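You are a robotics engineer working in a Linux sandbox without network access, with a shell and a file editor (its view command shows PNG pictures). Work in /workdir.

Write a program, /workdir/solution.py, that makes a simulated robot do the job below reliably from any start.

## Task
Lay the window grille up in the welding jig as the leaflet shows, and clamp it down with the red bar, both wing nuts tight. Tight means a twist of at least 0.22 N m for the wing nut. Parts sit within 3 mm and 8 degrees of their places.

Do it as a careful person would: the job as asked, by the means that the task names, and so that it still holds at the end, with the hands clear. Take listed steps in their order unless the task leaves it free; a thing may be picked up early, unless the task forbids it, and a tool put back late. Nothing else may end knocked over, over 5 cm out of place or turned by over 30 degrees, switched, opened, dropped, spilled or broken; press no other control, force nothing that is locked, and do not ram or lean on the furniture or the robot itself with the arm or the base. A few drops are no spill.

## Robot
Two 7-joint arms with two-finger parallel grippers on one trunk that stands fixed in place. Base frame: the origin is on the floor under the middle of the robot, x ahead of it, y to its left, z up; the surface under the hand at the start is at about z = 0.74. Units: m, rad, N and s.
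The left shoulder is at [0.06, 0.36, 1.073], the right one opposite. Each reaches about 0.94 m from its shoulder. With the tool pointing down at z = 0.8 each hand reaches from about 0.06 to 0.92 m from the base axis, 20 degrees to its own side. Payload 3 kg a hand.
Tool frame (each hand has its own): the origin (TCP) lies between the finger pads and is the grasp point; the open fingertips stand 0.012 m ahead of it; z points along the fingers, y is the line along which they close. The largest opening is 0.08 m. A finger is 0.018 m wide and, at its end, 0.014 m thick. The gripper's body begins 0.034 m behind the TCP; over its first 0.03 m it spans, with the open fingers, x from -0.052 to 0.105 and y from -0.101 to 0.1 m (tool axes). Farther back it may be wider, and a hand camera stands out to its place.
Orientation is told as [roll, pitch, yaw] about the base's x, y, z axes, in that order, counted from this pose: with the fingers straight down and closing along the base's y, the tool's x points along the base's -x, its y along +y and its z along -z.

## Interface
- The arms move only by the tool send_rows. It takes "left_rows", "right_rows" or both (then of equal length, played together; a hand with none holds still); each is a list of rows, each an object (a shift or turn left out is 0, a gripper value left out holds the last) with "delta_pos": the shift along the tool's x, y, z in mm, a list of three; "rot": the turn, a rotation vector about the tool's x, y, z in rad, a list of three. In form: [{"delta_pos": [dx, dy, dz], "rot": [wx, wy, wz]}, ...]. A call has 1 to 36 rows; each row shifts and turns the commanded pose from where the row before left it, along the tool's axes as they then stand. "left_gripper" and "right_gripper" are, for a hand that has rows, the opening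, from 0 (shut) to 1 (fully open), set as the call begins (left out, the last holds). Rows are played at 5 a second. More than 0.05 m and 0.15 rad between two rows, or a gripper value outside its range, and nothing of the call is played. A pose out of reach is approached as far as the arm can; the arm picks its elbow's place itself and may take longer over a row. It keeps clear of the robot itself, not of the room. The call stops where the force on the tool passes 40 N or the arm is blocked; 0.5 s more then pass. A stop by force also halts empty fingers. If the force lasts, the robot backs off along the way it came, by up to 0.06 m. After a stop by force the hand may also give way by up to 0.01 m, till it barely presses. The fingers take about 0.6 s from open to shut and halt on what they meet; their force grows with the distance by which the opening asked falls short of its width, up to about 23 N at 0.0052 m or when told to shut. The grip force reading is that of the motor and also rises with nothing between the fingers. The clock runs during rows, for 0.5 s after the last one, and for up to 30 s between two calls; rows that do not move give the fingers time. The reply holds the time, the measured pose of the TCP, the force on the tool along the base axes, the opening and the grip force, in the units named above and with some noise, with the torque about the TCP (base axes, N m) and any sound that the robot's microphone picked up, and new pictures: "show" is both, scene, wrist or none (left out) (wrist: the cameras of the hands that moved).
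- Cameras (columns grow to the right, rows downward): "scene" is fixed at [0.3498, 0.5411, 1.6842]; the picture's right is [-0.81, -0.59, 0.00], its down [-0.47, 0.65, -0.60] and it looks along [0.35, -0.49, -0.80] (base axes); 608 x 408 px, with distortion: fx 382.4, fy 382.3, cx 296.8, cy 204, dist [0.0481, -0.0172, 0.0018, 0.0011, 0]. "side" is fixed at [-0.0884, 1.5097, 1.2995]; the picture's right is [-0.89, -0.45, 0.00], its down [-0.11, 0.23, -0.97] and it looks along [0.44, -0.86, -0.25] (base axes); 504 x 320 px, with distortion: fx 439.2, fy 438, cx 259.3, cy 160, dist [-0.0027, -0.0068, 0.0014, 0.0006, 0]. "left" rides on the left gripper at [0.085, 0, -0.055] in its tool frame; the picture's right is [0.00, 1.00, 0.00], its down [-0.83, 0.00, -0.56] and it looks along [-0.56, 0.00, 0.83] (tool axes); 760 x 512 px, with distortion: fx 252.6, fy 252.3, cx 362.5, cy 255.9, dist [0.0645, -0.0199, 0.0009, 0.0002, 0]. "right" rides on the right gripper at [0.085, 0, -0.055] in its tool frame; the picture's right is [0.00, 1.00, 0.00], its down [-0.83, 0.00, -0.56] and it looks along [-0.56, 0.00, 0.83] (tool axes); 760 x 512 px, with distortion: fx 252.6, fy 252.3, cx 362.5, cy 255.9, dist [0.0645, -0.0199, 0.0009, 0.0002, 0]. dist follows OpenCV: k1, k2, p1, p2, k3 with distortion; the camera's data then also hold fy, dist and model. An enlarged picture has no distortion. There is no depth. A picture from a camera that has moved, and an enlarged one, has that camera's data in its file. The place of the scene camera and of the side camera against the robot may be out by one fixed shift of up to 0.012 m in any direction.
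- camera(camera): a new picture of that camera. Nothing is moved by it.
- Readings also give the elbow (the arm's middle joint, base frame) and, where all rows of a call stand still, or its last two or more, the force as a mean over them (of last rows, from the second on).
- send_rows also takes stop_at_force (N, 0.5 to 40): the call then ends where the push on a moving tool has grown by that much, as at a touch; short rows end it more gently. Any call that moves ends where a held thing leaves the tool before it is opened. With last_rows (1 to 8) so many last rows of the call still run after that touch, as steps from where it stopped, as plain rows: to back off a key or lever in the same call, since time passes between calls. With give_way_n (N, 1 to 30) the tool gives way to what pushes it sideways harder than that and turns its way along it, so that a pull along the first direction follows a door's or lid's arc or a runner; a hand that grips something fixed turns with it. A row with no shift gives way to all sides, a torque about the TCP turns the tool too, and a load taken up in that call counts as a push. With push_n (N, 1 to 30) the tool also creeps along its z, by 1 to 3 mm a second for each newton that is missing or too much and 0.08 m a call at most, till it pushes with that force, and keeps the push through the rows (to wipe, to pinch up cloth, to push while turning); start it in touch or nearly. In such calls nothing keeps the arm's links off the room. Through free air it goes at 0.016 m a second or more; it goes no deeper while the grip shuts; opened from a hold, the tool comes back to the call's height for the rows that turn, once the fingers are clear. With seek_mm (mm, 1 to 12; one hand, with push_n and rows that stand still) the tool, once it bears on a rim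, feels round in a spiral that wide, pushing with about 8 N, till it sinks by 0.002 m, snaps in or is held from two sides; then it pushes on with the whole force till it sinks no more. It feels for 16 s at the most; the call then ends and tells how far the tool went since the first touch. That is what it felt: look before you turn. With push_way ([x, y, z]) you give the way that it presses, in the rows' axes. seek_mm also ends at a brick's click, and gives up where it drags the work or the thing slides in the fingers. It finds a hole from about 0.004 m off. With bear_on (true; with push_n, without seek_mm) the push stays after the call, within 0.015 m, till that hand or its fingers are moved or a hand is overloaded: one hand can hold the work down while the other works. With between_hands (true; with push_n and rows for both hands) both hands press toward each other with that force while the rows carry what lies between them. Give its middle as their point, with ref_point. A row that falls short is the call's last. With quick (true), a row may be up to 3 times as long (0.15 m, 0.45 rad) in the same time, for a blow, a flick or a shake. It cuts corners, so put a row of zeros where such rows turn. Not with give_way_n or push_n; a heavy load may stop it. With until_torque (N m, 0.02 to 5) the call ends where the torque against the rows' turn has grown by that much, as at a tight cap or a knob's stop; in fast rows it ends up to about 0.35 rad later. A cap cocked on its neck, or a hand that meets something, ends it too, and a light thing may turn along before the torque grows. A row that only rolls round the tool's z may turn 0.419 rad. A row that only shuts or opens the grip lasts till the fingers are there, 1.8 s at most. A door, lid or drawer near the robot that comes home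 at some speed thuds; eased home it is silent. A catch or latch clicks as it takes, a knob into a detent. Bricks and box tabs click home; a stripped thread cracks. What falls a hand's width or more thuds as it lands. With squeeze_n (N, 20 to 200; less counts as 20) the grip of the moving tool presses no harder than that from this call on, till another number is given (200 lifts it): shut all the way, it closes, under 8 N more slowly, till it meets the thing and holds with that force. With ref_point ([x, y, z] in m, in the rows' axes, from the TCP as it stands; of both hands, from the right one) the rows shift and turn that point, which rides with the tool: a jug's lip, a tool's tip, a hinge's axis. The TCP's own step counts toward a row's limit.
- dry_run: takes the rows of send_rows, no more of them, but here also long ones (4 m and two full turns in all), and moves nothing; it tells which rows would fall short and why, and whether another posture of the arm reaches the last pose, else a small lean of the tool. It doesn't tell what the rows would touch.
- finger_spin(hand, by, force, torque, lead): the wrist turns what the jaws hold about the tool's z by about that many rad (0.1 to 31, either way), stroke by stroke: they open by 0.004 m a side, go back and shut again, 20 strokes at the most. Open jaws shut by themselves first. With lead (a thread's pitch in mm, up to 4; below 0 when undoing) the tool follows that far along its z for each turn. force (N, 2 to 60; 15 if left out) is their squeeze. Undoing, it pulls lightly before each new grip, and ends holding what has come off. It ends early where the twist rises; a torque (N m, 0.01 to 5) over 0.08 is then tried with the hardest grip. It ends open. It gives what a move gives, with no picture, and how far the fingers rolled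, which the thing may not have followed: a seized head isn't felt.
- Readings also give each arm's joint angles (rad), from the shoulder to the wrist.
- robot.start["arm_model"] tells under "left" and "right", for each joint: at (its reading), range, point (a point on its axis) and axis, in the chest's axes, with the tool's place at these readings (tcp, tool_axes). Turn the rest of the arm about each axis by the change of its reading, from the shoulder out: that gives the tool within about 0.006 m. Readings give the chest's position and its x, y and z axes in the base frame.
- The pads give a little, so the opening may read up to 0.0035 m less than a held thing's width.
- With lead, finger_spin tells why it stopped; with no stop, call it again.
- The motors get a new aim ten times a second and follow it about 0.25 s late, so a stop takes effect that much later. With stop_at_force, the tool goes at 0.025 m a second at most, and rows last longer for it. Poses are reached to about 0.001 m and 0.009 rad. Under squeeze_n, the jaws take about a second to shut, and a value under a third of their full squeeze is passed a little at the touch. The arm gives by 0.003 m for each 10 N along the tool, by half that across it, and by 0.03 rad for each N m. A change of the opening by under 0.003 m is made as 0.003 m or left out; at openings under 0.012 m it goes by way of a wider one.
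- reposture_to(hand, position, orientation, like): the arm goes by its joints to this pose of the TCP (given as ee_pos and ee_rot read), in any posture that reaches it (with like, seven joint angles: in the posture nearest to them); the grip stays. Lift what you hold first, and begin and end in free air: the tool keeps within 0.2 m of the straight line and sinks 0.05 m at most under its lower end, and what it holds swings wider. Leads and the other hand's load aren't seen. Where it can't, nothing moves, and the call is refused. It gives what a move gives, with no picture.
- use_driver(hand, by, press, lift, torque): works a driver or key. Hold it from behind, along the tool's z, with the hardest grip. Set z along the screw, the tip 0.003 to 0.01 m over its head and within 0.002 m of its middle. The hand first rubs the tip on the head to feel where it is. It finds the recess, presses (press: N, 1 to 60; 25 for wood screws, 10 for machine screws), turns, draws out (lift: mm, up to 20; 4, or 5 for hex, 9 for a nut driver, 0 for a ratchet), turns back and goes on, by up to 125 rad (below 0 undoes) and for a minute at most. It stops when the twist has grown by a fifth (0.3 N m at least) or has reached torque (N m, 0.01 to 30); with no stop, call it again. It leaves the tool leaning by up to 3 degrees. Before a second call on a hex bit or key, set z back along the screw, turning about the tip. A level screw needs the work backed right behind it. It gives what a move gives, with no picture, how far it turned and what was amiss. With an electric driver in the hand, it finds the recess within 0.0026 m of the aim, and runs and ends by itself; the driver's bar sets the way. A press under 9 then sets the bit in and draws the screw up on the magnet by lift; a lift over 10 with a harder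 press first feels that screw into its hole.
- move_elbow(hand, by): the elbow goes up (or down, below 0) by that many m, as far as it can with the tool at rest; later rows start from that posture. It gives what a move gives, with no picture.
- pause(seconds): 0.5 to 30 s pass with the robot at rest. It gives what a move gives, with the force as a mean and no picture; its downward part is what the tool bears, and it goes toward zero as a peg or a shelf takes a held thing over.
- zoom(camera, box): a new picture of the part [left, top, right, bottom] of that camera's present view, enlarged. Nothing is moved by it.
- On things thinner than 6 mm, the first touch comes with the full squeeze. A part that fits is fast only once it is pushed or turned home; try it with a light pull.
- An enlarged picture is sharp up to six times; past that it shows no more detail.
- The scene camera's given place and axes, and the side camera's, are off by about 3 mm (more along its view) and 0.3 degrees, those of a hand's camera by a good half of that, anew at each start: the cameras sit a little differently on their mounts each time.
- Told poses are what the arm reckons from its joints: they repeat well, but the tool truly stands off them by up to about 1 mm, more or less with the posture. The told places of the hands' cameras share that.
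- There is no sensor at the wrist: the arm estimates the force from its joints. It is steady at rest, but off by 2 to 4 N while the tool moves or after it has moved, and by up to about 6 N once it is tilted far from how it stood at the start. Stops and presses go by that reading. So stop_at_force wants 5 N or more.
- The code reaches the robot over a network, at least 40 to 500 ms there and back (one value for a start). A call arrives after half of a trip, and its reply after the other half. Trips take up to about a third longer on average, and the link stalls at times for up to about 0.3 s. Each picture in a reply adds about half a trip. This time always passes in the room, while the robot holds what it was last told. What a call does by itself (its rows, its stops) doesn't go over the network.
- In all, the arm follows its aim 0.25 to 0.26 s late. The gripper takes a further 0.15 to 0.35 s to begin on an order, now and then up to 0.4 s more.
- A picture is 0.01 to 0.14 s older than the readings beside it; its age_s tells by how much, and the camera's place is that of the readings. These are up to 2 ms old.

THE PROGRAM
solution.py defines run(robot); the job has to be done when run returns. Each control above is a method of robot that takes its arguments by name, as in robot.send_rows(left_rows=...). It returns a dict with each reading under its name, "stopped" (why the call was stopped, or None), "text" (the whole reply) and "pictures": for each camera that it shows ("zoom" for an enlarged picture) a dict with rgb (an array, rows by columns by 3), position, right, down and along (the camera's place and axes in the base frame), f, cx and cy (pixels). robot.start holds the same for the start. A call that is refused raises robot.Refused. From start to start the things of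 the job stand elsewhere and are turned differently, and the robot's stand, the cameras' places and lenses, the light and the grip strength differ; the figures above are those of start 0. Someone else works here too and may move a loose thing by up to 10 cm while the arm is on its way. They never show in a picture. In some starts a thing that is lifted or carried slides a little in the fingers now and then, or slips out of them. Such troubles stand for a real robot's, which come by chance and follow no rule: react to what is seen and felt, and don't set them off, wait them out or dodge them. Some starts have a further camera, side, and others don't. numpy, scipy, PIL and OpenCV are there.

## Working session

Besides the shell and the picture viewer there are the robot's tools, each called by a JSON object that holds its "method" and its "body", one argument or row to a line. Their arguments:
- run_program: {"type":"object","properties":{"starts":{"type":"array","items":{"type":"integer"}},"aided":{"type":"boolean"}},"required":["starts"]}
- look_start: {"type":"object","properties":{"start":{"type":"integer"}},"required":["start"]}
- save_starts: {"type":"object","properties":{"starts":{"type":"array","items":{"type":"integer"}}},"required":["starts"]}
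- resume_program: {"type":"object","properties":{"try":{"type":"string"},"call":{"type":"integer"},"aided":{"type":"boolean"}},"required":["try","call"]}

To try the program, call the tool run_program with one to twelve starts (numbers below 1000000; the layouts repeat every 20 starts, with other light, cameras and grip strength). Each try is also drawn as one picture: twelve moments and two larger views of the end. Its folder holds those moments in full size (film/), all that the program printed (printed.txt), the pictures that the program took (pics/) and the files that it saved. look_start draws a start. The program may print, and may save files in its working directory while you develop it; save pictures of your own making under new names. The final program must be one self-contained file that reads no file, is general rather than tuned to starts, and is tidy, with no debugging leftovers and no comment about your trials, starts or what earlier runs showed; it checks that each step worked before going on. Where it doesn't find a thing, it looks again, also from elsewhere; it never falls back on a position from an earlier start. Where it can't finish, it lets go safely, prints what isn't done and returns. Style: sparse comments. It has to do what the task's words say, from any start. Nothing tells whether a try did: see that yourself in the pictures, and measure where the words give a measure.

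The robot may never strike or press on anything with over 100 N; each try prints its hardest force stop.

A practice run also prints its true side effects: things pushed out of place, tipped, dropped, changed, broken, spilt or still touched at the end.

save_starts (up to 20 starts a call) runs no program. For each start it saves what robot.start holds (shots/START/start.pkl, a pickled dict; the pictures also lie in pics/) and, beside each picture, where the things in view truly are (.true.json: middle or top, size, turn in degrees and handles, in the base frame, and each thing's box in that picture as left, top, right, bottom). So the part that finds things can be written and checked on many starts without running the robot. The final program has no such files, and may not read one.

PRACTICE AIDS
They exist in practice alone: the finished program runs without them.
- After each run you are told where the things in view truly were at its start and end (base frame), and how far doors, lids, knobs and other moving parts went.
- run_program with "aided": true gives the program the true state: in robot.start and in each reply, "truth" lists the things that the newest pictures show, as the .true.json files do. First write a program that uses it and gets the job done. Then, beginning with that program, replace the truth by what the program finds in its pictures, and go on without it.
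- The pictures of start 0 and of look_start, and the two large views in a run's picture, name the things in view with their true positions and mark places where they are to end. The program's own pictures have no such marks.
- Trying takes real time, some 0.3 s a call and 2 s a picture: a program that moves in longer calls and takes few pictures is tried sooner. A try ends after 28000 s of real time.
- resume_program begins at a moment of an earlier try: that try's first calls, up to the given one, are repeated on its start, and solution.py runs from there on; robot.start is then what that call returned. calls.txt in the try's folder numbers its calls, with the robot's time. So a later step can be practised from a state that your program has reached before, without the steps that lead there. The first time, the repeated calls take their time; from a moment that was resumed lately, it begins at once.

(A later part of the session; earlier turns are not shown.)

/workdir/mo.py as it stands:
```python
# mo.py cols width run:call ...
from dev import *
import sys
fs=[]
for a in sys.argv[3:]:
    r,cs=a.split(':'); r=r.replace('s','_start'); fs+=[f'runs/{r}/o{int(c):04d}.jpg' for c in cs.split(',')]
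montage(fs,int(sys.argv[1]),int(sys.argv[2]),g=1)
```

{"method": "run_program", "body": {
  "starts": [143,150,152,158,146,149]
}}

```text
start 143: the program ran to its end; ended at 2615 s after 752 calls; force stops 0; side effects: none; picture: runs/044_start143/film.png
truly, at the start (base frame, m): long rail middle [0.725, 0.301, 0.756], turned -90.0 degrees; long rail middle [0.725, 0.337, 0.756], turned -90.0 degrees; plain bar middle [0.725, 0.229, 0.756], turned -90.0 degrees; plain bar middle [0.81, 0.264, 0.756], turned 89.0 degrees; twisted bar middle [0.76, 0.159, 0.756], turned -96.0 degrees; twisted bar middle [0.725, 0.193, 0.756], turned -90.0 degrees; iron scroll middle [0.823, -0.235, 0.756], turned -90.0 degrees; iron scroll middle [0.823, -0.321, 0.756], turned -90.0 degrees; iron scroll middle [0.894, -0.399, 0.754], turned 79.0 degrees; iron scroll middle [0.709, -0.235, 0.756], turned -90.0 degrees; iron ring middle [0.73, -0.353, 0.756], turned -54.0 degrees; iron ring middle [0.705, -0.467, 0.753], turned 37.0 degrees; brass diamond middle [0.554, -0.155, 0.753], turned -83.0 degrees; brass spear tip middle [0.554, -0.443, 0.752], turned -56.0 degrees; brass spear tip middle [0.656, -0.368, 0.756], turned 161.0 degrees; clamp bar middle [0.725, 0.377, 0.754], turned -90.0 degrees
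truly, at the end (base frame, m): long rail middle [0.615, -0.024, 0.762], turned -180.0 degrees; long rail middle [0.796, -0.024, 0.762], turned 180.0 degrees; plain bar middle [0.705, -0.128, 0.762], turned -90.0 degrees; plain bar middle [0.705, 0.08, 0.762], turned 90.0 degrees; twisted bar middle [0.706, -0.059, 0.762], turned -90.0 degrees; twisted bar middle [0.706, 0.01, 0.762], turned -90.0 degrees; iron scroll middle [0.665, -0.094, 0.762], turned 90.0 degrees; iron scroll middle [0.748, -0.094, 0.762], turned 90.0 degrees; iron scroll middle [0.663, 0.045, 0.762], turned -91.0 degrees; iron scroll middle [0.747, 0.046, 0.762], turned -90.0 degrees; iron ring middle [0.762, -0.024, 0.762], turned -99.0 degrees; iron ring middle [0.649, -0.024, 0.762], turned -53.0 degrees; brass diamond middle [0.706, -0.024, 0.762], turned 0.0 degrees; brass spear tip middle [0.822, 0.01, 0.762], turned -90.0 degrees; brass spear tip middle [0.823, -0.059, 0.762], turned -91.0 degrees; clamp bar middle [0.706, -0.024, 0.772], turned -180.0 degrees
the right wing nut holds 0.58 N m
the left wing nut holds 0.82 N m
DONE 752 mishaps 13 elbow 0.172 cpu 750

start 150: the program ran to its end; ended at 1498 s after 512 calls; force stops 0; side effects: none; picture: runs/044_start150/film.png
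truly, at the start (base frame, m): long rail middle [0.675, 0.351, 0.756], turned -90.0 degrees; long rail middle [0.675, 0.387, 0.756], turned -90.0 degrees; plain bar middle [0.675, 0.279, 0.756], turned -90.0 degrees; plain bar middle [0.675, 0.315, 0.756], turned -90.0 degrees; twisted bar middle [0.675, 0.207, 0.756], turned -90.0 degrees; twisted bar middle [0.675, 0.243, 0.756], turned -90.0 degrees; iron scroll middle [0.773, -0.185, 0.756], turned -90.0 degrees; iron scroll middle [0.773, -0.271, 0.756], turned -90.0 degrees; iron scroll middle [0.821, -0.409, 0.755], turned -28.0 degrees; iron scroll middle [0.659, -0.185, 0.756], turned -90.0 degrees; iron ring middle [0.673, -0.271, 0.756], turned -90.0 degrees; iron ring middle [0.674, -0.394, 0.756], turned 163.0 degrees; brass diamond middle [0.42, -0.195, 0.746], turned 39.0 degrees; brass spear tip middle [0.601, -0.274, 0.756], turned 108.0 degrees; brass spear tip middle [0.391, -0.31, 0.746], turned 156.0 degrees; clamp bar middle [0.675, 0.427, 0.754], turned -90.0 degrees
truly, at the end (base frame, m): long rail middle [0.746, 0.025, 0.762], turned -180.0 degrees; long rail middle [0.565, 0.025, 0.762], turned 0.0 degrees; plain bar middle [0.655, 0.129, 0.762], turned -90.0 degrees; plain bar middle [0.655, -0.079, 0.762], turned -90.0 degrees; twisted bar middle [0.656, -0.009, 0.762], turned 90.0 degrees; twisted bar middle [0.656, 0.06, 0.762], turned -90.0 degrees; iron scroll middle [0.613, 0.095, 0.762], turned -91.0 degrees; iron scroll middle [0.698, -0.045, 0.762], turned 84.0 degrees; iron scroll middle [0.614, -0.044, 0.762], turned 90.0 degrees; iron scroll middle [0.698, 0.094, 0.762], turned -90.0 degrees; iron ring middle [0.599, 0.025, 0.762], turned -142.0 degrees; iron ring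 middle [0.712, 0.026, 0.762], turned 118.0 degrees; brass diamond middle [0.656, 0.025, 0.762], turned 0.0 degrees; brass spear tip middle [0.772, 0.059, 0.762], turned -90.0 degrees; brass spear tip middle [0.773, -0.009, 0.762], turned -87.0 degrees; clamp bar middle [0.656, 0.025, 0.772], turned -180.0 degrees
the right wing nut holds 0.53 N m
the left wing nut holds 0.77 N m
DONE 512 mishaps 15 elbow 0.146 cpu 204

start 152: the program ran to its end; ended at 1304 s after 453 calls; force stops 0; side effects: none; picture: runs/044_start152/film.png
truly, at the start (base frame, m): long rail middle [0.725, 0.301, 0.756], turned -90.0 degrees; long rail middle [0.725, 0.337, 0.756], turned -90.0 degrees; plain bar middle [0.725, 0.229, 0.756], turned -90.0 degrees; plain bar middle [0.725, 0.265, 0.756], turned -90.0 degrees; twisted bar middle [0.725, 0.157, 0.756], turned -90.0 degrees; twisted bar middle [0.725, 0.193, 0.756], turned -90.0 degrees; iron scroll middle [0.823, -0.235, 0.756], turned -90.0 degrees; iron scroll middle [0.823, -0.321, 0.756], turned -90.0 degrees; iron scroll middle [0.89, -0.406, 0.755], turned 80.0 degrees; iron scroll middle [0.709, -0.235, 0.756], turned -90.0 degrees; iron ring middle [0.723, -0.321, 0.756], turned -90.0 degrees; iron ring middle [0.745, -0.453, 0.756], turned 104.0 degrees; brass diamond middle [0.464, -0.235, 0.746], turned -39.0 degrees; brass spear tip middle [0.416, -0.345, 0.746], turned 59.0 degrees; brass spear tip middle [0.529, -0.157, 0.746], turned 168.0 degrees; clamp bar middle [0.646, 0.391, 0.754], turned -92.0 degrees
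truly, at the end (base frame, m): long rail middle [0.616, -0.024, 0.762], turned 180.0 degrees; long rail middle [0.798, -0.025, 0.762], turned 180.0 degrees; plain bar middle [0.706, 0.079, 0.762], turned -90.0 degrees; plain bar middle [0.707, -0.129, 0.762], turned -90.0 degrees; twisted bar middle [0.707, 0.01, 0.762], turned -90.0 degrees; twisted bar middle [0.707, -0.06, 0.762], turned -90.0 degrees; iron scroll middle [0.749, 0.044, 0.762], turned -90.0 degrees; iron scroll middle [0.748, -0.094, 0.762], turned 90.0 degrees; iron scroll middle [0.665, 0.044, 0.762], turned -90.0 degrees; iron scroll middle [0.663, -0.094, 0.762], turned 90.0 degrees; iron ring middle [0.65, -0.024, 0.762], turned -122.0 degrees; iron ring middle [0.764, -0.025, 0.762], turned 69.0 degrees; brass diamond middle [0.707, -0.024, 0.762], turned -91.0 degrees; brass spear tip middle [0.824, -0.06, 0.762], turned -90.0 degrees; brass spear tip middle [0.824, 0.009, 0.762], turned -90.0 degrees; clamp bar middle [0.707, -0.025, 0.772], turned 180.0 degrees
the right wing nut holds 0.68 N m
the left wing nut holds 0.67 N m
DONE 453 mishaps 1 elbow 0.187 cpu 82

start 158: the program ran to its end; ended at 1255 s after 433 calls; force stops 0; side effects: none; picture: runs/044_start158/film.png
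truly, at the start (base frame, m): long rail middle [0.725, 0.351, 0.756], turned -90.0 degrees; long rail middle [0.725, 0.387, 0.756], turned -90.0 degrees; plain bar middle [0.725, 0.279, 0.756], turned -90.0 degrees; plain bar middle [0.697, 0.316, 0.756], turned 95.0 degrees; twisted bar middle [0.725, 0.207, 0.756], turned -90.0 degrees; twisted bar middle [0.725, 0.243, 0.756], turned -90.0 degrees; iron scroll middle [0.823, -0.185, 0.756], turned -90.0 degrees; iron scroll middle [0.823, -0.271, 0.756], turned -90.0 degrees; iron scroll middle [0.839, -0.398, 0.756], turned 115.0 degrees; iron scroll middle [0.709, -0.185, 0.756], turned -90.0 degrees; iron ring middle [0.726, -0.288, 0.756], turned 146.0 degrees; iron ring middle [0.713, -0.4, 0.756], turned 143.0 degrees; brass diamond middle [0.422, -0.178, 0.746], turned -81.0 degrees; brass spear tip middle [0.51, -0.384, 0.746], turned -43.0 degrees; brass spear tip middle [0.632, -0.324, 0.756], turned 159.0 degrees; clamp bar middle [0.725, 0.427, 0.754], turned -90.0 degrees
truly, at the end (base frame, m): long rail middle [0.616, 0.025, 0.762], turned -180.0 degrees; long rail middle [0.797, 0.025, 0.762], turned -180.0 degrees; plain bar middle [0.706, 0.129, 0.762], turned -90.0 degrees; plain bar middle [0.706, -0.079, 0.762], turned 90.0 degrees; twisted bar middle [0.706, 0.06, 0.762], turned -90.0 degrees; twisted bar middle [0.706, -0.01, 0.762], turned -90.0 degrees; iron scroll middle [0.749, 0.094, 0.762], turned -90.0 degrees; iron scroll middle [0.664, -0.044, 0.762], turned 90.0 degrees; iron scroll middle [0.749, -0.044, 0.762], turned 90.0 degrees; iron scroll middle [0.664, 0.094, 0.762], turned -89.0 degrees; iron ring middle [0.763, 0.025, 0.762], turned 94.0 degrees; iron ring middle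 [0.65, 0.026, 0.762], turned 96.0 degrees; brass diamond middle [0.706, 0.026, 0.762], turned -90.0 degrees; brass spear tip middle [0.823, -0.009, 0.762], turned -90.0 degrees; brass spear tip middle [0.823, 0.06, 0.762], turned -90.0 degrees; clamp bar middle [0.706, 0.026, 0.772], turned -180.0 degrees
the right wing nut holds 0.48 N m
the left wing nut holds 0.71 N m
DONE 433 mishaps 1 elbow 0.155 cpu 76

start 146: the program ran to its end; ended at 655 s after 279 calls; force stops 0; side effects: none; picture: runs/044_start146/film.png
truly, at the start (base frame, m): long rail middle [0.775, 0.351, 0.756], turned -90.0 degrees; long rail middle [0.775, 0.387, 0.756], turned -90.0 degrees; plain bar middle [0.775, 0.279, 0.756], turned -90.0 degrees; plain bar middle [0.775, 0.315, 0.756], turned -90.0 degrees; twisted bar middle [0.775, 0.207, 0.756], turned -90.0 degrees; twisted bar middle [0.775, 0.243, 0.756], turned -90.0 degrees; iron scroll middle [0.873, -0.185, 0.756], turned -90.0 degrees; iron scroll middle [0.901, -0.273, 0.756], turned 66.0 degrees; iron scroll middle [0.87, -0.415, 0.754], turned 174.0 degrees; iron scroll middle [0.744, -0.182, 0.756], turned 180.0 degrees; iron ring middle [0.773, -0.271, 0.756], turned -90.0 degrees; iron ring middle [0.74, -0.415, 0.753], turned 167.0 degrees; brass diamond middle [0.547, -0.401, 0.746], turned 30.0 degrees; brass spear tip middle [0.479, -0.284, 0.746], turned -57.0 degrees; brass spear tip middle [0.603, -0.261, 0.751], turned -8.0 degrees; clamp bar middle [0.775, 0.427, 0.754], turned -90.0 degrees
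truly, at the end (base frame, m): long rail middle [0.848, 0.026, 0.762], turned -180.0 degrees; long rail middle [0.666, 0.026, 0.762], turned -180.0 degrees; plain bar middle [0.757, -0.079, 0.762], turned -90.0 degrees; plain bar middle [0.756, 0.129, 0.762], turned -90.0 degrees; twisted bar middle [0.758, 0.06, 0.762], turned -90.0 degrees; twisted bar middle [0.757, -0.009, 0.762], turned -90.0 degrees; iron scroll middle [0.713, -0.044, 0.762], turned 87.0 degrees; iron scroll middle [0.901, -0.273, 0.756], turned 66.0 degrees; iron scroll middle [0.87, -0.415, 0.754], turned 174.0 degrees; iron scroll middle [0.8, -0.043, 0.762], turned 90.0 degrees; iron ring middle [0.773, -0.271, 0.756], turned -90.0 degrees; iron ring middle [0.74, -0.415, 0.753], turned 167.0 degrees; brass diamond middle [0.547, -0.401, 0.746], turned 30.0 degrees; brass spear tip middle [0.479, -0.284, 0.746], turned -57.0 degrees; brass spear tip middle [0.603, -0.261, 0.751], turned -8.0 degrees; clamp bar middle [0.775, 0.427, 0.754], turned -90.0 degrees
UNFINISHED 279 Unfinished('a scroll would not go into its place')

start 149: the program ran to its end; ended at 2057 s after 795 calls; force stops 0; side effects: none; picture: runs/044_start149/film.png
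truly, at the start (base frame, m): long rail middle [0.746, 0.294, 0.756], turned 95.0 degrees; long rail middle [0.775, 0.337, 0.756], turned -90.0 degrees; plain bar middle [0.775, 0.229, 0.756], turned -90.0 degrees; plain bar middle [0.8, 0.419, 0.746], turned -90.0 degrees; twisted bar middle [0.775, 0.157, 0.756], turned -90.0 degrees; twisted bar middle [0.775, 0.193, 0.756], turned -90.0 degrees; iron scroll middle [0.873, -0.235, 0.756], turned -90.0 degrees; iron scroll middle [0.912, -0.342, 0.756], turned 128.0 degrees; iron scroll middle [0.907, -0.463, 0.754], turned 4.0 degrees; iron scroll middle [0.759, -0.235, 0.756], turned -90.0 degrees; iron ring middle [0.773, -0.321, 0.756], turned -90.0 degrees; iron ring middle [0.806, -0.444, 0.756], turned 15.0 degrees; brass diamond middle [0.551, -0.152, 0.746], turned -112.0 degrees; brass spear tip middle [0.606, -0.376, 0.751], turned -16.0 degrees; brass spear tip middle [0.569, -0.238, 0.746], turned 114.0 degrees; clamp bar middle [0.775, 0.377, 0.754], turned -90.0 degrees
truly, at the end (base frame, m): long rail middle [0.666, -0.026, 0.762], turned 0.0 degrees; long rail middle [0.848, -0.025, 0.762], turned -180.0 degrees; plain bar middle [0.757, -0.129, 0.762], turned 90.0 degrees; plain bar middle [0.757, 0.079, 0.762], turned -90.0 degrees; twisted bar middle [0.757, -0.059, 0.762], turned 90.0 degrees; twisted bar middle [0.758, 0.009, 0.762], turned -90.0 degrees; iron scroll middle [0.715, -0.093, 0.762], turned 90.0 degrees; iron scroll middle [0.785, 0.045, 0.762], turned -91.0 degrees; iron scroll middle [0.715, 0.044, 0.769], turned -90.0 degrees; iron scroll middle [0.8, -0.095, 0.762], turned 90.0 degrees; iron ring middle [0.773, -0.321, 0.756], turned -90.0 degrees; iron ring middle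 [0.806, -0.444, 0.756], turned 15.0 degrees; brass diamond middle [0.551, -0.152, 0.746], turned -112.0 degrees; brass spear tip middle [0.604, -0.376, 0.751], turned -17.0 degrees; brass spear tip middle [0.569, -0.238, 0.746], turned 114.0 degrees; clamp bar middle [0.775, 0.377, 0.754], turned -90.0 degrees
UNFINISHED 795 Unfinished('a scroll would not go into its place')
```

```bash
cd /workdir; cp -r src bak/src044; awk '/== 8 scroll/{f=1} f' runs/044_start146/log.txt | cut -c1-190 | head -60
```

```text
(no output)
```

```bash
cd /workdir && grep -n "==\|trying again" runs/044_start149/log.txt | cut -c1-120; for s in 143 150; do echo $s; grep -h "==\|trying again" runs/044_start$s/log.txt | cut -c1-100 | sed 's/; trying again//' | uniq -c; done
```

```text
4:#17 == 0 long rail cpu23 mem420
20:#47 == 1 long rail cpu32 mem420
32:#64 == 2 plain bar cpu35 mem423
48:#94 == 3 plain bar cpu44 mem452
61:#118 == 4 twisted bar cpu53 mem452
73:#136 == 5 twisted bar cpu56 mem452
85:#153 == 6 scroll cpu58 mem452
96:#172 == 7 scroll cpu60 mem452
106:#190 == 8 scroll cpu63 mem463
114:the scroll is not where it was; trying again
125:#229 == 9 scroll cpu79 mem467
130:the scroll slipped out of the fingers; trying again
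136:the scroll slipped out of the fingers; trying again
163:the scroll does not sit in its place; trying again
187:the scroll does not sit in its place; trying again
209:the scroll does not sit in its place; trying again
231:the scroll does not sit in its place; trying again
256:the scroll does not sit in its place; trying again
278:the scroll does not sit in its place; trying again
300:the scroll does not sit in its place; trying again
323:the scroll does not sit in its place; trying again
346:the scroll does not sit in its place; trying again
369:the scroll does not sit in its place; trying again
392:the scroll does not sit in its place; trying again
415:the scroll does not sit in its place; trying again
441:the scroll does not sit in its place; trying again
464:the scroll does not sit in its place; trying again
487:the scroll does not sit in its place; trying again
510:the scroll does not sit in its place; trying again
533:the scroll does not sit in its place; trying again
556:the scroll does not sit in its place; trying again
579:the scroll does not sit in its place; trying again
602:the scroll does not sit in its place; trying again
628:the scroll does not sit in its place; trying again
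143
      1 #17 == 0 long rail cpu23 mem420
      1 #34 == 1 long rail cpu26 mem420
      1 #50 == 2 plain bar cpu29 mem420
      1 #67 == 3 plain bar cpu31 mem420
      1 #84 == 4 twisted bar cpu33 mem420
      1 the twisted bar needs another grip
      1 #103 == 5 twisted bar cpu37 mem420
      1 #120 == 6 scroll cpu39 mem420
      1 #141 == 7 scroll cpu41 mem421
      1 the scroll does not sit in its place
      2 the fingers met something beside the scroll
      1 the scroll needs another grip
      1 the grip on the scroll failed
      1 #256 == 8 scroll cpu161 mem476
      1 the scroll slipped out of the fingers
      1 #337 == 9 scroll cpu369 mem479
      2 the scroll is not where it was
      1 the scroll slipped out of the fingers
      1 #471 == 10 ring cpu709 mem496
      1 #496 == 11 ring cpu713 mem496
      1 #515 == 12 diamond cpu717 mem496
      1 the diamond needs another grip
      1 #536 == 13 spear tip cpu721 mem496
      1 #556 == 14 spear tip cpu724 mem496
      1 the spear tip is not where it was
      1 #585 == 14 scroll cpu733 mem496
      1 #611 == 15 clamp bar cpu737 mem496
      1 #628 == 16 wing nut cpu739 mem496
      1 #653 == 17 wing nut cpu742 mem496
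      1 #690 == tighten
150
      1 #17 == 0 long rail cpu26 mem415
      1 #34 == 1 long rail cpu29 mem415
      1 the long rail slipped out of the fingers
      1 #58 == 2 plain bar cpu36 mem415
      1 #75 == 3 plain bar cpu39 mem415
      1 #92 == 4 twisted bar cpu41 mem415
      1 the twisted bar slipped out of the fingers
      1 the twisted bar cannot be gripped
      1 the twisted bar needs another grip
      1 #133 == 5 twisted bar cpu100 mem437
      1 #150 == 6 scroll cpu102 mem452
      1 the fingers met something beside the scroll
      1 #180 == 7 scroll cpu109 mem470
      1 #198 == 8 scroll cpu112 mem486
      1 #214 == 9 scroll cpu114 mem486
      1 the scroll is not where it was
      1 #234 == 10 ring cpu120 mem486
      1 #255 == 11 ring cpu123 mem486
      1 #274 == 12 diamond cpu126 mem486
      1 the diamond slipped out of the fingers
      1 the diamond needs another grip
      1 #294 == 13 spear tip cpu132 mem486
      1 #314 == 14 spear tip cpu135 mem486
      6 the spear tip cannot be gripped
      1 #370 == 15 clamp bar cpu189 mem527
      1 #386 == 16 wing nut cpu191 mem527
      1 #411 == 17 wing nut cpu194 mem527
      1 the wing nut needs another grip
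      1 #450 == tighten
```

```bash
cd /workdir && awk '/== 6 scroll/{f=1} f' runs/044_start146/log.txt | cut -c1-170 | head -50; echo; sed -n 85,190p runs/044_start149/log.txt | cut -c1-170 | grep -v " grip \|track"
```

```text
#122 == 6 scroll cpu39 mem422
  #122 pick r c1.5 at[ 744.5 -182.4  754.5] t0 g0/90/52 o64 tcp13 p-5 roll0 sl13 to [799.6 -44. ]
  #125 again 0.95 [-0.2  0.3  0.2][ 0. -0. -0.] 
  #128 grip 50.6
  #131 track 0.94 [-0.2  0.  -0.1][ 0.  -0.3 -0.4]
  #133 track 0.93 [ 0.  0. -0.][ 0. -0.  0.]
  #137 lower True [0.6 0.2 0.3][-0.  -0.  -0.2] F[ 0.2 -1.5 -1.1] w50.6 partz 13.0
  #141 track 0.94 [ 0.7  0.6 -0. ][ 0.  -0.   0.3]
  #141 track 0.66 [-1.6 -1.4 -3. ][-4.1 -7.7  1.7]
  #141 inspect 1.0 0.94 [ 0.7  0.6 -0. ][ 0.  -0.   0.2] 
#141 == 7 scroll cpu41 mem422
  #141 pick r c1.8 at[ 873.6 -185.2  754.6] t0 g0/90/52 o64 tcp14 p15 roll0 sl25 to [715.2 -44.1]
  #143 again 0.94 [ 0.2 -0.1 -0.1][ 0.  0. -0.] 
  #146 grip 50.2
  #149 track 0.93 [-0.5  0.1  0.1][ 0.3 -0.2  1.8]
  #151 track 0.94 [-0.   0.   0.1][-0.1  0.1  0.1]
  #155 lower True [-0.1  0.1  0.3][-0.   0.   0.2] F[ 0.  -0.4 -0.9] w50.2 partz 13.2
  #159 track 0.96 [-1.3 -0.2 -0. ][-0.  -0.  -3.5]
  #159 track 0.75 [-1.8 -0.5 -6. ][-2.8 -8.5 -1.9]
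  #161 track 0.96 [-1.3 -0.2 -0. ][-0.  -0.  -3.5]
  #161 track 0.92 [-1.2 -0.1 -0. ][-0.   0.  -3.6]
  #161 track 0.75 [-1.8 -0.5 -6. ][-2.8 -8.5 -1.9]
  #161 track 0.62 [-1.8  1.4 -4.5][ -4.  -10.4   0.3]
  #161 inspect 3.1 0.94 [-1.2 -0.1 -0. ][ 0.   0.  -3.6] 
the scroll does not sit in its place; trying again
  #163 track 0.96 [-1.3 -0.1 -0. ][-0.   0.  -3.5]
  #163 track 0.75 [-1.8 -0.5 -6. ][-2.8 -8.5 -1.9]
  #165 track 0.96 [-1.3 -0.1 -0. ][-0.   0.  -3.5]
  #165 track 0.92 [-1.2 -0.1 -0. ][-0.   0.  -3.6]
  #165 track 0.75 [-1.8 -0.5 -6. ][-2.8 -8.5 -1.9]
  #165 track 0.62 [-1.7  1.4 -4.5][ -4.1 -10.4   0.4]
  #165 inspect 3.1 0.94 [-1.2 -0.1 -0. ][-0.   0.  -3.6] 
the scroll does not sit in its place; trying again
  #167 track 0.95 [-1.3 -0.1 -0. ][-0.  -0.  -3.4]
  #167 track 0.73 [-1.8 -0.5 -6. ][-2.7 -8.5 -1.8]
  #169 track 0.95 [-1.3 -0.1 -0. ][-0.  -0.  -3.4]
  #169 track 0.92 [-1.2 -0.1 -0. ][-0.   0.  -3.6]
  #169 track 0.73 [-1.8 -0.5 -6. ][-2.7 -8.5 -1.8]
  #169 track 0.63 [-1.8  1.4 -4.5][ -4.1 -10.4   0.3]
  #169 inspect 3.1 0.94 [-1.2 -0.1 -0. ][ 0.   0.  -3.6] 
the scroll does not sit in its place; trying again
  #171 track 0.96 [-1.3 -0.1 -0. ][-0.  -0.  -3.5]
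  #171 track 0.74 [-1.8 -0.5 -6. ][-2.9 -8.5 -1.9]
  #173 track 0.96 [-1.3 -0.1 -0. ][-0.  -0.  -3.5]
  #173 track 0.93 [-1.2 -0.1 -0. ][-0.   0.  -3.6]
  #173 track 0.74 [-1.8 -0.5 -6. ][-2.9 -8.5 -1.9]
  #173 track 0.63 [-1.7  1.4 -4.5][ -4.1 -10.4   0.3]
  #173 inspect 3.1 0.94 [-1.2 -0.1 -0. ][ 0.   0.  -3.6] 
the scroll does not sit in its place; trying again
  #175 track 0.97 [-1.3 -0.1 -0. ][-0.   0.  -3.5]

#153 == 6 scroll cpu58 mem452
  #153 pick r c1.0 at[ 760.2 -234.8  754.3] t0 g0/0/16 o19 tcp9 p-5 roll0 sl17 to [800.  -93.8]
  #156 again 0.97 [-0.3 -0.  -0.4][-0.   0.  -0.1] 
    #166 ! ['stopped in row 8 (right hand): touch']
  #168 lower True [-0.3 -0.  -0.3][0.2 0.2 0. ] F[ 1.5 -1.6  0. ] w15.8 partz 5.7
  #172 inspect 0.8 0.97 [-0.4 -0.7 -0. ][ 0. -0.  0.] 
#172 == 7 scroll cpu60 mem452
  #172 pick r c1.8 at[ 874.3 -235.   754.4] t0 g0/90/52 o64 tcp14 p15 roll0 sl43 to [715.6 -93.7]
  #174 again 0.92 [-0.9  0.1 -0.6][ 0.   0.  -0.2] 
  #186 lower True [-0.1  0.8  0.4][-0.1 -0.   0.1] F[ 2.3 -0.1  1.3] w50.6 partz 13.1
  #190 inspect 1.4 0.93 [ 0.1  1.1 -0. ][-0.   0.  -0.4] 
#190 == 8 scroll cpu63 mem463
  #190 pick r c3.4 at[ 913.  -342.1  754.4] t0 g0/90/52 o64 tcp12 p-25 roll0 sl195 to [540.5  -4.3]
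  #192 again 0.94 [-0.3  0.7 -1.6][ 0.  -0.   0.3] 
  #202 reposture [ 0.2  0.5  0.4  2.   0.4  0.7 -1.9]
  #204 observe cl90 sc87 sc88/t12 ri88 ri91 di90 sp95/t34 sp97 wi74 wi76
  #204 pick l c1.5 at[535.8  -4.5 744.1] t0 g0/90/52 o64 tcp13 p-10 roll0 sl27 to [800.3  44.2]
  #207 again 0.02 [ 4.3 -2.5  0. ][-0.  -0.  -1.4] 
the scroll is not where it was; trying again
  #210 observe cl90 sc93 sc88/t12 ri88 ri91 di90 sp95/t34 sp97 wi74 wi76
  #210 pick l c1.5 at[462.7 -54.8 744.2] t0 g0/90/52 o64 tcp13 p-10 roll0 sl27 to [800.3  44.2]
  #213 again 0.94 [-0.9 -0.7 -0. ][-0.  -0.   0.2] 
  #225 lower True [ 0.2 -0.   0.4][ 0.3 -0.3 -0.2] F[-1.1  0.1 -0.7] w50.2 partz 12.5
  #229 inspect 1.2 0.96 [ 0.5 -0.5 -0. ][-0.  -0.  -0.7] 
#229 == 9 scroll cpu79 mem467
  #229 pick r c3.4 at[ 908.3 -462.9  752.3] t12 g0/0/16 o21 tcp15 p30 roll0 sl121 to [540.5  -4.3]
  #232 again 0.96 [-0.4  1.  -0.6][0.1 0.8 0.1] 
    #237 ! ['stopped in row 6 (right hand): the held thing left the tool']
the scroll slipped out of the fingers; trying again
  #239 observe cl90 sc92 ri92 ri80 di90 sp95/t34 sp97 wi74 wi76
  #239 pick r c2.7 at[ 868.1 -404.6  754.3] t0 g0/0/16 o21 tcp15 p-25 roll0 sl227 to [540.5  -4.3]
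  #241 again 0.97 [ 0.4 -0.2 -1.4][ 0.  -0.  -0.1] 
    #245 ! ['stopped in row 5 (right hand): the held thing left the tool']
the scroll slipped out of the fingers; trying again
  #247 observe cl90 sc96 ri93 ri96 di90 sp95/t34 sp97 wi74 wi76
  #247 pick r c3.0 at[ 867.1 -408.9  753.9] t0 g1/90/3 o8 tcp8 p0 roll0 sl198 to [540.5  -4.3]
  #249 again 0.95 [ 0.  -0.2 -0.8][ 0.  0. -0.] 
  #259 observe cl90 sc90 ri93 ri96 di91 sp95/t34 sp97 wi74 wi76
  #259 pick l c0.8 at[541.   -2.6 744.1] t0 g0/0/16 o19 tcp8 p0 roll0 sl69 to [715.9  44.3]
  #261 reposture [ 0.5  0.7  0.2  1.3 -0.1  1.5  0.1]
  #264 again 0.98 [-1.  -0.2 -0.2][-0. -0.  0.] 
    #266 ! ['stopped in row 4 (left hand): touch']
    #276 ! ['stopped in row 8 (left hand): touch']
    #278 ! ['stopped in row 5 (left hand): touch']
    #280 ! ['stopped in row 6 (left hand): touch']
    #282 ! ['stopped in row 5 (left hand): touch']
  #282 lower False [ 0.7 -0.2  9.7][-0.1 -0.  -0.1] F[-0.3  0.8  0.9] w15.8 partz 15.7
  #286 register 0.61 n412 [-0.3 -0.4  0.3][ 0.  -0.   0.1]
  #288 register 0.64 n324 [ 0.  -0.2 -0.1][-0. -0.  0.]
  #288 inspect inf 0.95 [2.1 0.6 7.5][  2.5 -10.3  -0.5] 
the scroll does not sit in its place; trying again
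  #288 pick r c0.9 at[718.  45. 768.] t11 g0/0/16 o19 tcp6 p0 roll0 sl34 to [715.9  44.3]
  #291 register 0.68 n161 [ 0.2 -0.9 -0.6][0. 0. 0.]
  #291 again 0.95 [-0.1  1.  -0.7][0.1 0.2 0.1] 
    #293 ! ['stopped in row 5 (right hand): touch']
  #299 register 0.60 n249 [-0.1  0.5 -0.4][ 0.   0.  -0.1]
  #301 register 0.58 n236 [ 0.2  0.6 -0.5][ 0.  0. -0.]
    #303 ! ['stopped in row 8 (right hand): touch']
    #305 ! ['stopped in row 4 (right hand): touch']
    #307 ! ['stopped in row 5 (right hand): touch']
    #309 ! ['stopped in row 5 (right hand): touch']
  #309 lower False [ 1.2  0.5 10.5][ 0.2 -0.2 -0.5] F[ 0.1 -0.8  3.2] w15.5 partz 16.5
  #313 register 0.58 n350 [-0.2  1.4 -0.7][-0.  0. -0.]
  #315 register 0.64 n397 [-0.2  1.5  0.1][-0. -0. -0.]
  #315 inspect inf 0.67 [0.1 0.1 7.6][ -2.7 -10.1  -0.2] 
the scroll does not sit in its place; trying again
  #315 pick r c0.9 at[716.   44.4 768.1] t10 g0/0/16 o19 tcp6 p0 roll0 sl34 to [715.9  44.3]
  #317 again 0.93 [ 0.6  0.4 -1.3][ 1.  -0.3  0. ] 
```

```bash
cd /workdir && grep -n "^def \|^class " src/25_detect.py src/20_vision.py | cut -c1-140; awk '/^def fit_seated/{f=1;print;next} /^def /{f=0} f' src/25_detect.py; awk '/^def gap/{f=1;print;next} /^def /{f=0} f' src/*.py; sed -n 225,306p src/10_shapes.py
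```

```text
src/25_detect.py:9:class Part:
src/25_detect.py:28:def gap(shape, A, B):
src/25_detect.py:34:def outside(box, q):
src/25_detect.py:39:def ground(q, shrink=0.0):
src/25_detect.py:43:def set_down(shape, T, jig):
src/25_detect.py:48:def heights_on_ray(shape, T, view, jig):
src/25_detect.py:56:def tilt_of(T):
src/25_detect.py:60:def levelled(T):
src/25_detect.py:64:def face_up(shape, T):
src/25_detect.py:68:def ramp(values, low, high):
src/25_detect.py:72:def is_blue(log):
src/25_detect.py:76:def is_green(log):
src/25_detect.py:80:def colour_maps(view, jig):
src/25_detect.py:117:def edge_maps(view, spread):
src/25_detect.py:132:def edge_pixels(shape, poses, view, chosen):
src/25_detect.py:140:def few_marks(shape, eye, count):
src/25_detect.py:145:def marks_for(shape, T, view, count):
src/25_detect.py:152:def toppled(shape):
src/25_detect.py:168:def leans(shape, spot, jig):
src/25_detect.py:179:def match(shape, view, colour, edges, box, jig, rests):
src/25_detect.py:229:def nudges(*ranges):
src/25_detect.py:237:def about(T, steps):
src/25_detect.py:241:def edge_scores(shape, poses, view, edges):
src/25_detect.py:252:def best_of(shape, poses, view, edges):
src/25_detect.py:256:def slid(shape, T, view, edges):
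src/25_detect.py:261:def track(shape, poses, view, sigma):
src/25_detect.py:267:def find_again(part, view):
src/25_detect.py:290:def with_end_found(shape, T, view):
src/25_detect.py:303:def fit_resting(shape, T, view, jig, others=()):
src/25_detect.py:316:def fit_seated(shape, place, views):
src/25_detect.py:335:def ripple(T, view):
src/25_detect.py:344:def has_length(shape, T, view, colour):
src/25_detect.py:352:def likeness(shape, T, view, colours):
src/25_detect.py:363:def patches(view, mask, jig, margin=6 * MM, least=100 * MM ** 2):
src/25_detect.py:377:def find_parts(view, jig, known=(), placed=(), shapes=SHAPES):
src/25_detect.py:420:def fallen_guesses(shape, view, jig, others):
src/25_detect.py:439:def fit_fallen(shape, T, views, jig, others):
src/25_detect.py:453:def cloth_in(view, jig):
src/25_detect.py:460:def plate_in(views, z, cell):
src/25_detect.py:478:def fit_jig(view, middle, yaw, sides):
src/20_vision.py:5:class View:
src/20_vision.py:74:def sample(image, pixels):
src/20_vision.py:82:def find_lines(marks, T, view, hidden, span):
src/20_vision.py:119:class Fit:
src/20_vision.py:125:def fit(marks, T, views, sigma, spans=(2.5, 1.2, 0.7), hidden=None, prior=None):
def fit_seated(shape, place, views):
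    """Fits a part at its place and tells how far off it is: infinitely far if it is not down."""
    def best(poses, sigma):
        guesses = [track(shape, poses, view, sigma).pose for view in views]
        return max((fit(shape, T, views, sigma, (1.2, 0.7)) for T in guesses), key=lambda result: result.score)

    steps = nudges((3.5 * MM, 11), (3.5 * MM, 11), (0, 1), (0, 1), (0, 1), (MM / shape.radius, 3))
    seated = best(about(place, steps), (1, 1, 0.05, 0.02, 0.02, 2))
    lean = (np.arctan2(7 * MM, shape.high[i]) for i in (1, 0))
    poses = place @ nudges((1.5 * MM, 3), (1.5 * MM, 3), (12 * MM, 17), *[(a, 9) for a in lean], (0, 1))
    rim = shape.corners[::len(shape.corners) // 60 + 1]
    heights = (inv(place) @ poses)[:, 2] @ np.c_[rim, np.ones(len(rim))].T - rim[:, 2]
    proud = best(poses[(heights.min(1) > -MM) & (heights.max(1) > 4 * MM) & (heights.max(1) < 15 * MM)],
                 (1, 1, 0.1, 1, 1, 2))
    if proud.score > seated.score and gap(shape, proud.pose, place)[1] > 2.5 * MM:
        return proud, np.inf
    return seated, norm((seated.pose - place)[:3, 3]) if shape is RING else gap(shape, seated.pose, place)[0]


def gap(shape, A, B):
    """How far apart the part's corners are in these two poses: sideways and in height."""
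    d = apply(A, shape.corners) - apply(B, shape.corners)
    return norm(d[:, :2]).max(), np.abs(d[:, 2]).max()


                     (28.05, -4.0)])
    line = np.vstack([half[:0:-1] * [-1, 1], half])
    s = np.r_[0, np.cumsum(norm(np.diff(line, axis=0)))]
    return CubicSpline(s, line)(np.linspace(0, s[-1], 110))


def strip(line, width):
    side = unit(np.gradient(line, axis=0)) @ [[0, 1], [-1, 0]] * width / 2
    return np.vstack([line + side, (line - side)[::-1]])


def bar(x0, x1, sharp=True, bevel=0.0):
    return Prism([rectangle(x0, x1, bevel - 6, 6 - bevel)], -6, 6, sharp=sharp)


def mirrored(half):
    return np.vstack([half, np.array(half)[::-1] * [1, -1]])


SCROLL_LINE = scroll_line()
SPEAR_OUTLINE = np.array([(-20, -6), (-8, -6), (0, -12), (20, 0), (0, 12), (-8, 6), (-20, 6)], float)
CLAMP_OUTLINE = mirrored([(-142, -7), (-140.8, -9.8), (-138, -11), (138, -11), (140.8, -9.8), (142, -7)])
WING = np.array([(7.5, -4), (15, -1), (20, 7), (20, 13), (17, 16), (13, 15), (7.5, 6)])
STUD_SPAN, STUD_HEIGHT = 130.1, 32
THREAD_START, FREE_RUN, THREAD_LEAD = 6.5 * MM, 7.35 * MM, 1.25 * MM

RAIL = Shape('long rail', 'iron', [bar(-109.5, 109.5, bevel=0.2)], turns(2, 4), 1.2)
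PLAIN = Shape('plain bar', 'iron', [bar(-84, 84, bevel=0.2)], turns(2, 4), 1.2)
TWISTED = Shape('twisted bar', 'iron', [bar(-84, -50), bar(-50, 50, False), bar(50, 84)], turns(2, 4))
SCROLL = Shape('scroll', 'iron', [Prism([strip(SCROLL_LINE, 3)], -6, 6)], turns(1, 1, 2), 2.5)
RING = Shape('ring', 'iron', [Prism([circle(27.6), circle(24.8)], -5.6, 5.6)], turns(24, 2))
DIAMOND = Shape('diamond', 'brass', [Prism([circle(27.6, n=4), circle(23.4, n=4)], -6, 6)], turns(4, 2), 1.5)
SPEAR = Shape('spear tip', 'brass', [Prism([SPEAR_OUTLINE], -6, 6)], turns(1, 2))
CLAMP = Shape('clamp bar', 'red', [Prism([CLAMP_OUTLINE, circle(4.5, -STUD_SPAN), circle(4.5, STUD_SPAN)], -4, 4)],
              turns(2, 2), 1.2)
NUT = Shape('wing nut', 'steel', [Prism([circle(8.85), circle(4.3)], -5.6, 5.6)]
            + [Prism([WING * [s, 1]], -2.2, 2.2, pose(turn=(np.pi / 2, 0, 0))) for s in (1, -1)], turns(2))
SQUARE_BARS = (RAIL, PLAIN, TWISTED)
BARS = (CLAMP,) + SQUARE_BARS
SHAPES = BARS + (SCROLL, RING, DIAMOND, SPEAR, NUT)

# The leaflet's steps, in order: the part and its places (x, y, z in mm, yaw in degrees) in the jig.
LEAFLET = [
    (RAIL, [(90.5, 0, 6, 90), (-90.5, 0, 6, 90)]),
    (PLAIN, [(0, -103.5, 6, 0), (0, 103.5, 6, 0)]),
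    (TWISTED, [(0, -34.5, 6, 0), (0, 34.5, 6, 0)]),
    (SCROLL, [(42.2, -69, 6, 180), (-42.2, -69, 6, 180), (42.2, 69, 6, 0), (-42.2, 69, 6, 0)]),
    (RING, [(56.3, 0, 6, 0), (-56.3, 0, 6, 0)]),
    (DIAMOND, [(0, 0, 6, 0)]),
    (SPEAR, [(117, -34.5, 6, 0), (117, 34.5, 6, 0)]),
    (CLAMP, [(0, 0, 16, 90)]),
    (NUT, [(0, -STUD_SPAN, 26, 0), (0, STUD_SPAN, 26, 0)]),
]

PINS = MM * np.array(sorted(
    {(i * x, j * y) for i in (1, -1) for j in (1, -1)
     for x, y in [(18, 0), (35.2, 0), (81, 25), (81, 44), (81, 94), (81, 113), (90.5, 113), (100, 80)]}
    | {(x, j * y) for j in (1, -1) for x, y in [(102.5, 25), (102.5, 44), (131.8, 27), (131.8, 42)]}))
STUDS = MM * np.array([(0, -STUD_SPAN), (0, STUD_SPAN)])
PLATE = MM * np.array([(-108, -148), (143, 148)])
BOARD = MM * np.array([(-142.5, -430), (177.5, 430)])
BOARD_TOP, TABLE_TOP = -6 * MM, -16 * MM
SIDE_WALL, BACK_WALL = -0.585, 0.37
LEAFLET_FOOT, LEAFLET_HALF_WIDTH = 185 * MM, 212 * MM
POSTS = ([Prism([circle(3, *p / MM, n=12)], 0, 8) for p in PINS]
         + [Prism([circle(4, *p / MM, n=12)], 0, STUD_HEIGHT) for p in STUDS])
LEAFLET_AREA = Prism([[(182, -16), (330, -16), (280, 250), (182, 10)]], -218, 218, pose(turn=(np.pi / 2, 0, 0)))


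def jig_marks():
    """The drawing on the plate."""
    lines = [(circle(25.5, n=4), True)]
    for i in (1, -1):
        lines += [([(-83, i * y), (83, i * y)], False) for y in (34.5, 103.5)]
        lines += [([(i * 90.5, -108), (i * 90.5, 108)], False), (circle(26.5, i * 56.3), True),
                  (SPEAR_OUTLINE + [117, i * 34.5], True)]
        lines += [((SCROLL_LINE + [x, 69]) * [1, i], False) for x in (42.2, -42.2)]
    points, tangents = zip(*(along_line(np.array(line) * MM, 3 * MM, closed) for line, closed in lines))
    return Marks(at_height(np.vstack(points), 0.5 * MM), at_height(np.vstack(tangents), 0), ridge=True)


DRAWING = jig_marks()
```

```bash
cd /workdir; ls runs/044_start149/o02[2-8]*.jpg | xargs -n1 basename | tr '\n' ' '; sed -n 118,162p runs/044_start149/log.txt | grep track | cut -c1-100; python mo.py 2 700 044s149:229,272,274,286; awk '/== 6 scroll/{f=1} /== 15/{f=0} f' runs/044_start150/log.txt | grep "==\|pick\|inspect\|lower\|review\|trying" | cut -c1-150
```

```text
o0221.jpg o0229.jpg o0232.jpg o0239.jpg o0241.jpg o0247.jpg o0249.jpg o0259.jpg o0264.jpg o0272.jpg o0274.jpg o0286.jpg o0288.jpg   #219 track 0.93 [ 0.1 -0.1 -0.1][-0.1 -0.3  1.9]
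  #221 track 0.91 [ 0. -0. -0.][-0.1 -0.1  0.1]
  #229 track 0.96 [ 0.5 -0.5 -0. ][-0.  -0.  -0.8]
  #229 track 0.63 [-1.5  1.5 -3. ][ 4.9 10.5 -2. ]
  #272 track 0.93 [-0.  -0.5  0. ][-0.3  0.   0.1]
  #274 track 0.91 [ 0.  -0.1 -0. ][-0.1 -0.   0. ]
  #286 track 0.50 [ 1.1 -2.5 -0. ][0.  0.  0.2]
  #286 track 0.97 [ 2.1  0.6 -0. ][ 5.8 -0.7 -0.1]
  #288 track 0.50 [ 1.1 -2.5 -0. ][0.  0.  0.2]
  #288 track 0.54 [ 1.9  0.7 -0. ][ 0.  -0.  -0.7]
  #288 track 0.97 [ 2.1  0.6 -0. ][ 5.8 -0.7 -0.1]
  #288 track 0.94 [2.1 0.6 0. ][ 5.4 -0.8  0. ]
#150 == 6 scroll cpu102 mem452
  #150 pick r c0.8 at[ 820.1 -409.2  753.8] t13 g0/0/16 o19 tcp7 p0 roll0 sl84 to [697.8 -44.2]
the fingers met something beside the scroll; trying again
  #164 pick r c0.9 at[ 772.9 -270.6  754.7] t0 g0/0/16 o19 tcp8 p-0 roll0 sl84 to [697.8 -44.2]
  #176 lower True [ 0.   0.1 -0.1][0.  0.2 0.1] F[-0.4  0.6  0. ] w15.4 partz 5.9
  #180 inspect 0.3 0.97 [-0.1  0.   0. ][ 0.  -0.  -0.3] 
#180 == 7 scroll cpu109 mem470
  #180 pick r c0.8 at[ 824.9 -410.9  753.4] t13 g0/0/16 o19 tcp7 p0 roll0 sl157 to [613.4 -43.9]
  #194 lower True [-0.1 -0.1  0.6][ 0.   0.  -0.1] F[ 0.4  0.2 -0.7] w15.6 partz 6.6
  #198 inspect 0.5 0.97 [-0.1 -0.3 -0. ][ 0.  -0.  -0.2] 
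#198 == 8 scroll cpu112 mem486
  #198 pick r c0.8 at[ 656.9 -185.3  754.7] t0 g0/0/16 o19 tcp8 p-0 roll0 sl22 to [698.2  93.8]
  #210 lower True [-0.1 -0.3 -0. ][-0.1  0.1 -0.1] F[ 0.2  1.3 -0.5] w15.4 partz 6.0
  #214 inspect 0.5 0.96 [-0.1 -0.3  0. ][ 0.  -0.  -0.2] 
#214 == 9 scroll cpu114 mem486
  #214 pick r c1.3 at[ 772.7 -185.1  754.6] t0 g0/90/52 o64 tcp12 p0 roll0 sl83 to [613.8  94.1]
the scroll is not where it was; trying again
  #218 pick r c0.8 at[ 700.7 -202.3  754.9] t0 g0/0/16 o19 tcp7 p0 roll0 sl89 to [613.8  94.1]
  #230 lower True [0.3 0.2 0.3][ 0.2  0.  -0.2] F[ 0.6  2.3 -1.7] w15.4 partz 6.3
  #234 inspect 1.0 0.94 [-0.1  0.5  0. ][ 0.  -0.  -0.7] 
#234 == 10 ring cpu120 mem486
  #234 pick r c1.3 at[ 673.1 -393.9  754.2] t0 g0/120/56 o68 tcp12 p0 roll0 sl44 to [712.1  24.8]
  #250 lower True [0.1 0.2 0.2][ 0.1  0.  -0.2] F[-0.2  1.5  0. ] w54.7 partz 12.4
  #255 inspect 0.7 0.96 [-0.3  0.6 -0. ][-0.   0.   1.6] 
#255 == 11 ring cpu123 mem486
  #255 pick r c1.3 at[ 672.4 -270.7  754.4] t0 g0/120/56 o68 tcp12 p-0 roll0 sl137 to [599.5  25.1]
  #269 lower True [-1.  -0.6  0.3][-0.2  0.2  0.4] F[0.3 2.2 0.4] w54.2 partz 12.5
  #274 inspect 0.4 0.95 [-0.4  0.  -0. ][-0.   0.   1.8] 
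#274 == 12 diamond cpu126 mem486
  #274 pick r c1.3 at[ 419.3 -195.5  744.7] t0 g0/135/39 o51 tcp13 p5 roll0 sl74 to [655.8  24.9]
the diamond slipped out of the fingers; trying again
  #288 pick r c2.3 at[655.9  24.1 762.5] t6 g13/-45/3 o15 tcp13 p5 roll0 sl245 to [438.3   5.5]
the diamond needs another grip; trying again
  #294 inspect 1.0 0.93 [ 0.3 -0.8  0. ][-0.  -0.  -0.3] 
#294 == 13 spear tip cpu132 mem486
  #294 pick r c1.1 at[ 389.5 -310.5  744.5] t0 g0/59/21 o33 tcp10 p15 roll0 sl31 to [772.7  -9.9]
  #310 lower True [ 0.3 -0.5  0.7][-0.4  0.1 -0.1] F[-0.1  1.5 -0.8] w19.9 partz 13.9
  #314 inspect 0.9 0.91 [0.  0.1 0. ][ 0.  -0.   2.4] 
#314 == 14 spear tip cpu135 mem486
the spear tip cannot be gripped; trying again
the spear tip cannot be gripped; trying again
the spear tip cannot be gripped; trying again
the spear tip cannot be gripped; trying again
the spear tip cannot be gripped; trying again
the spear tip cannot be gripped; trying again
  #348 pick r c1.3 at[ 599.1 -274.1  754.6] t0 g0/121/21 o33 tcp10 p15 roll0 sl21 to [772.9  59.1]
  #363 lower True [-0.5 -0.   0.2][-0.1  0.1 -0.1] F[ 0.8  2.8 -0.3] w20.2 partz 14.6
  #367 inspect 1.2 0.94 [-0.8 -0.9 -0. ][0.  0.  0.1] 
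  #370 review 15
```

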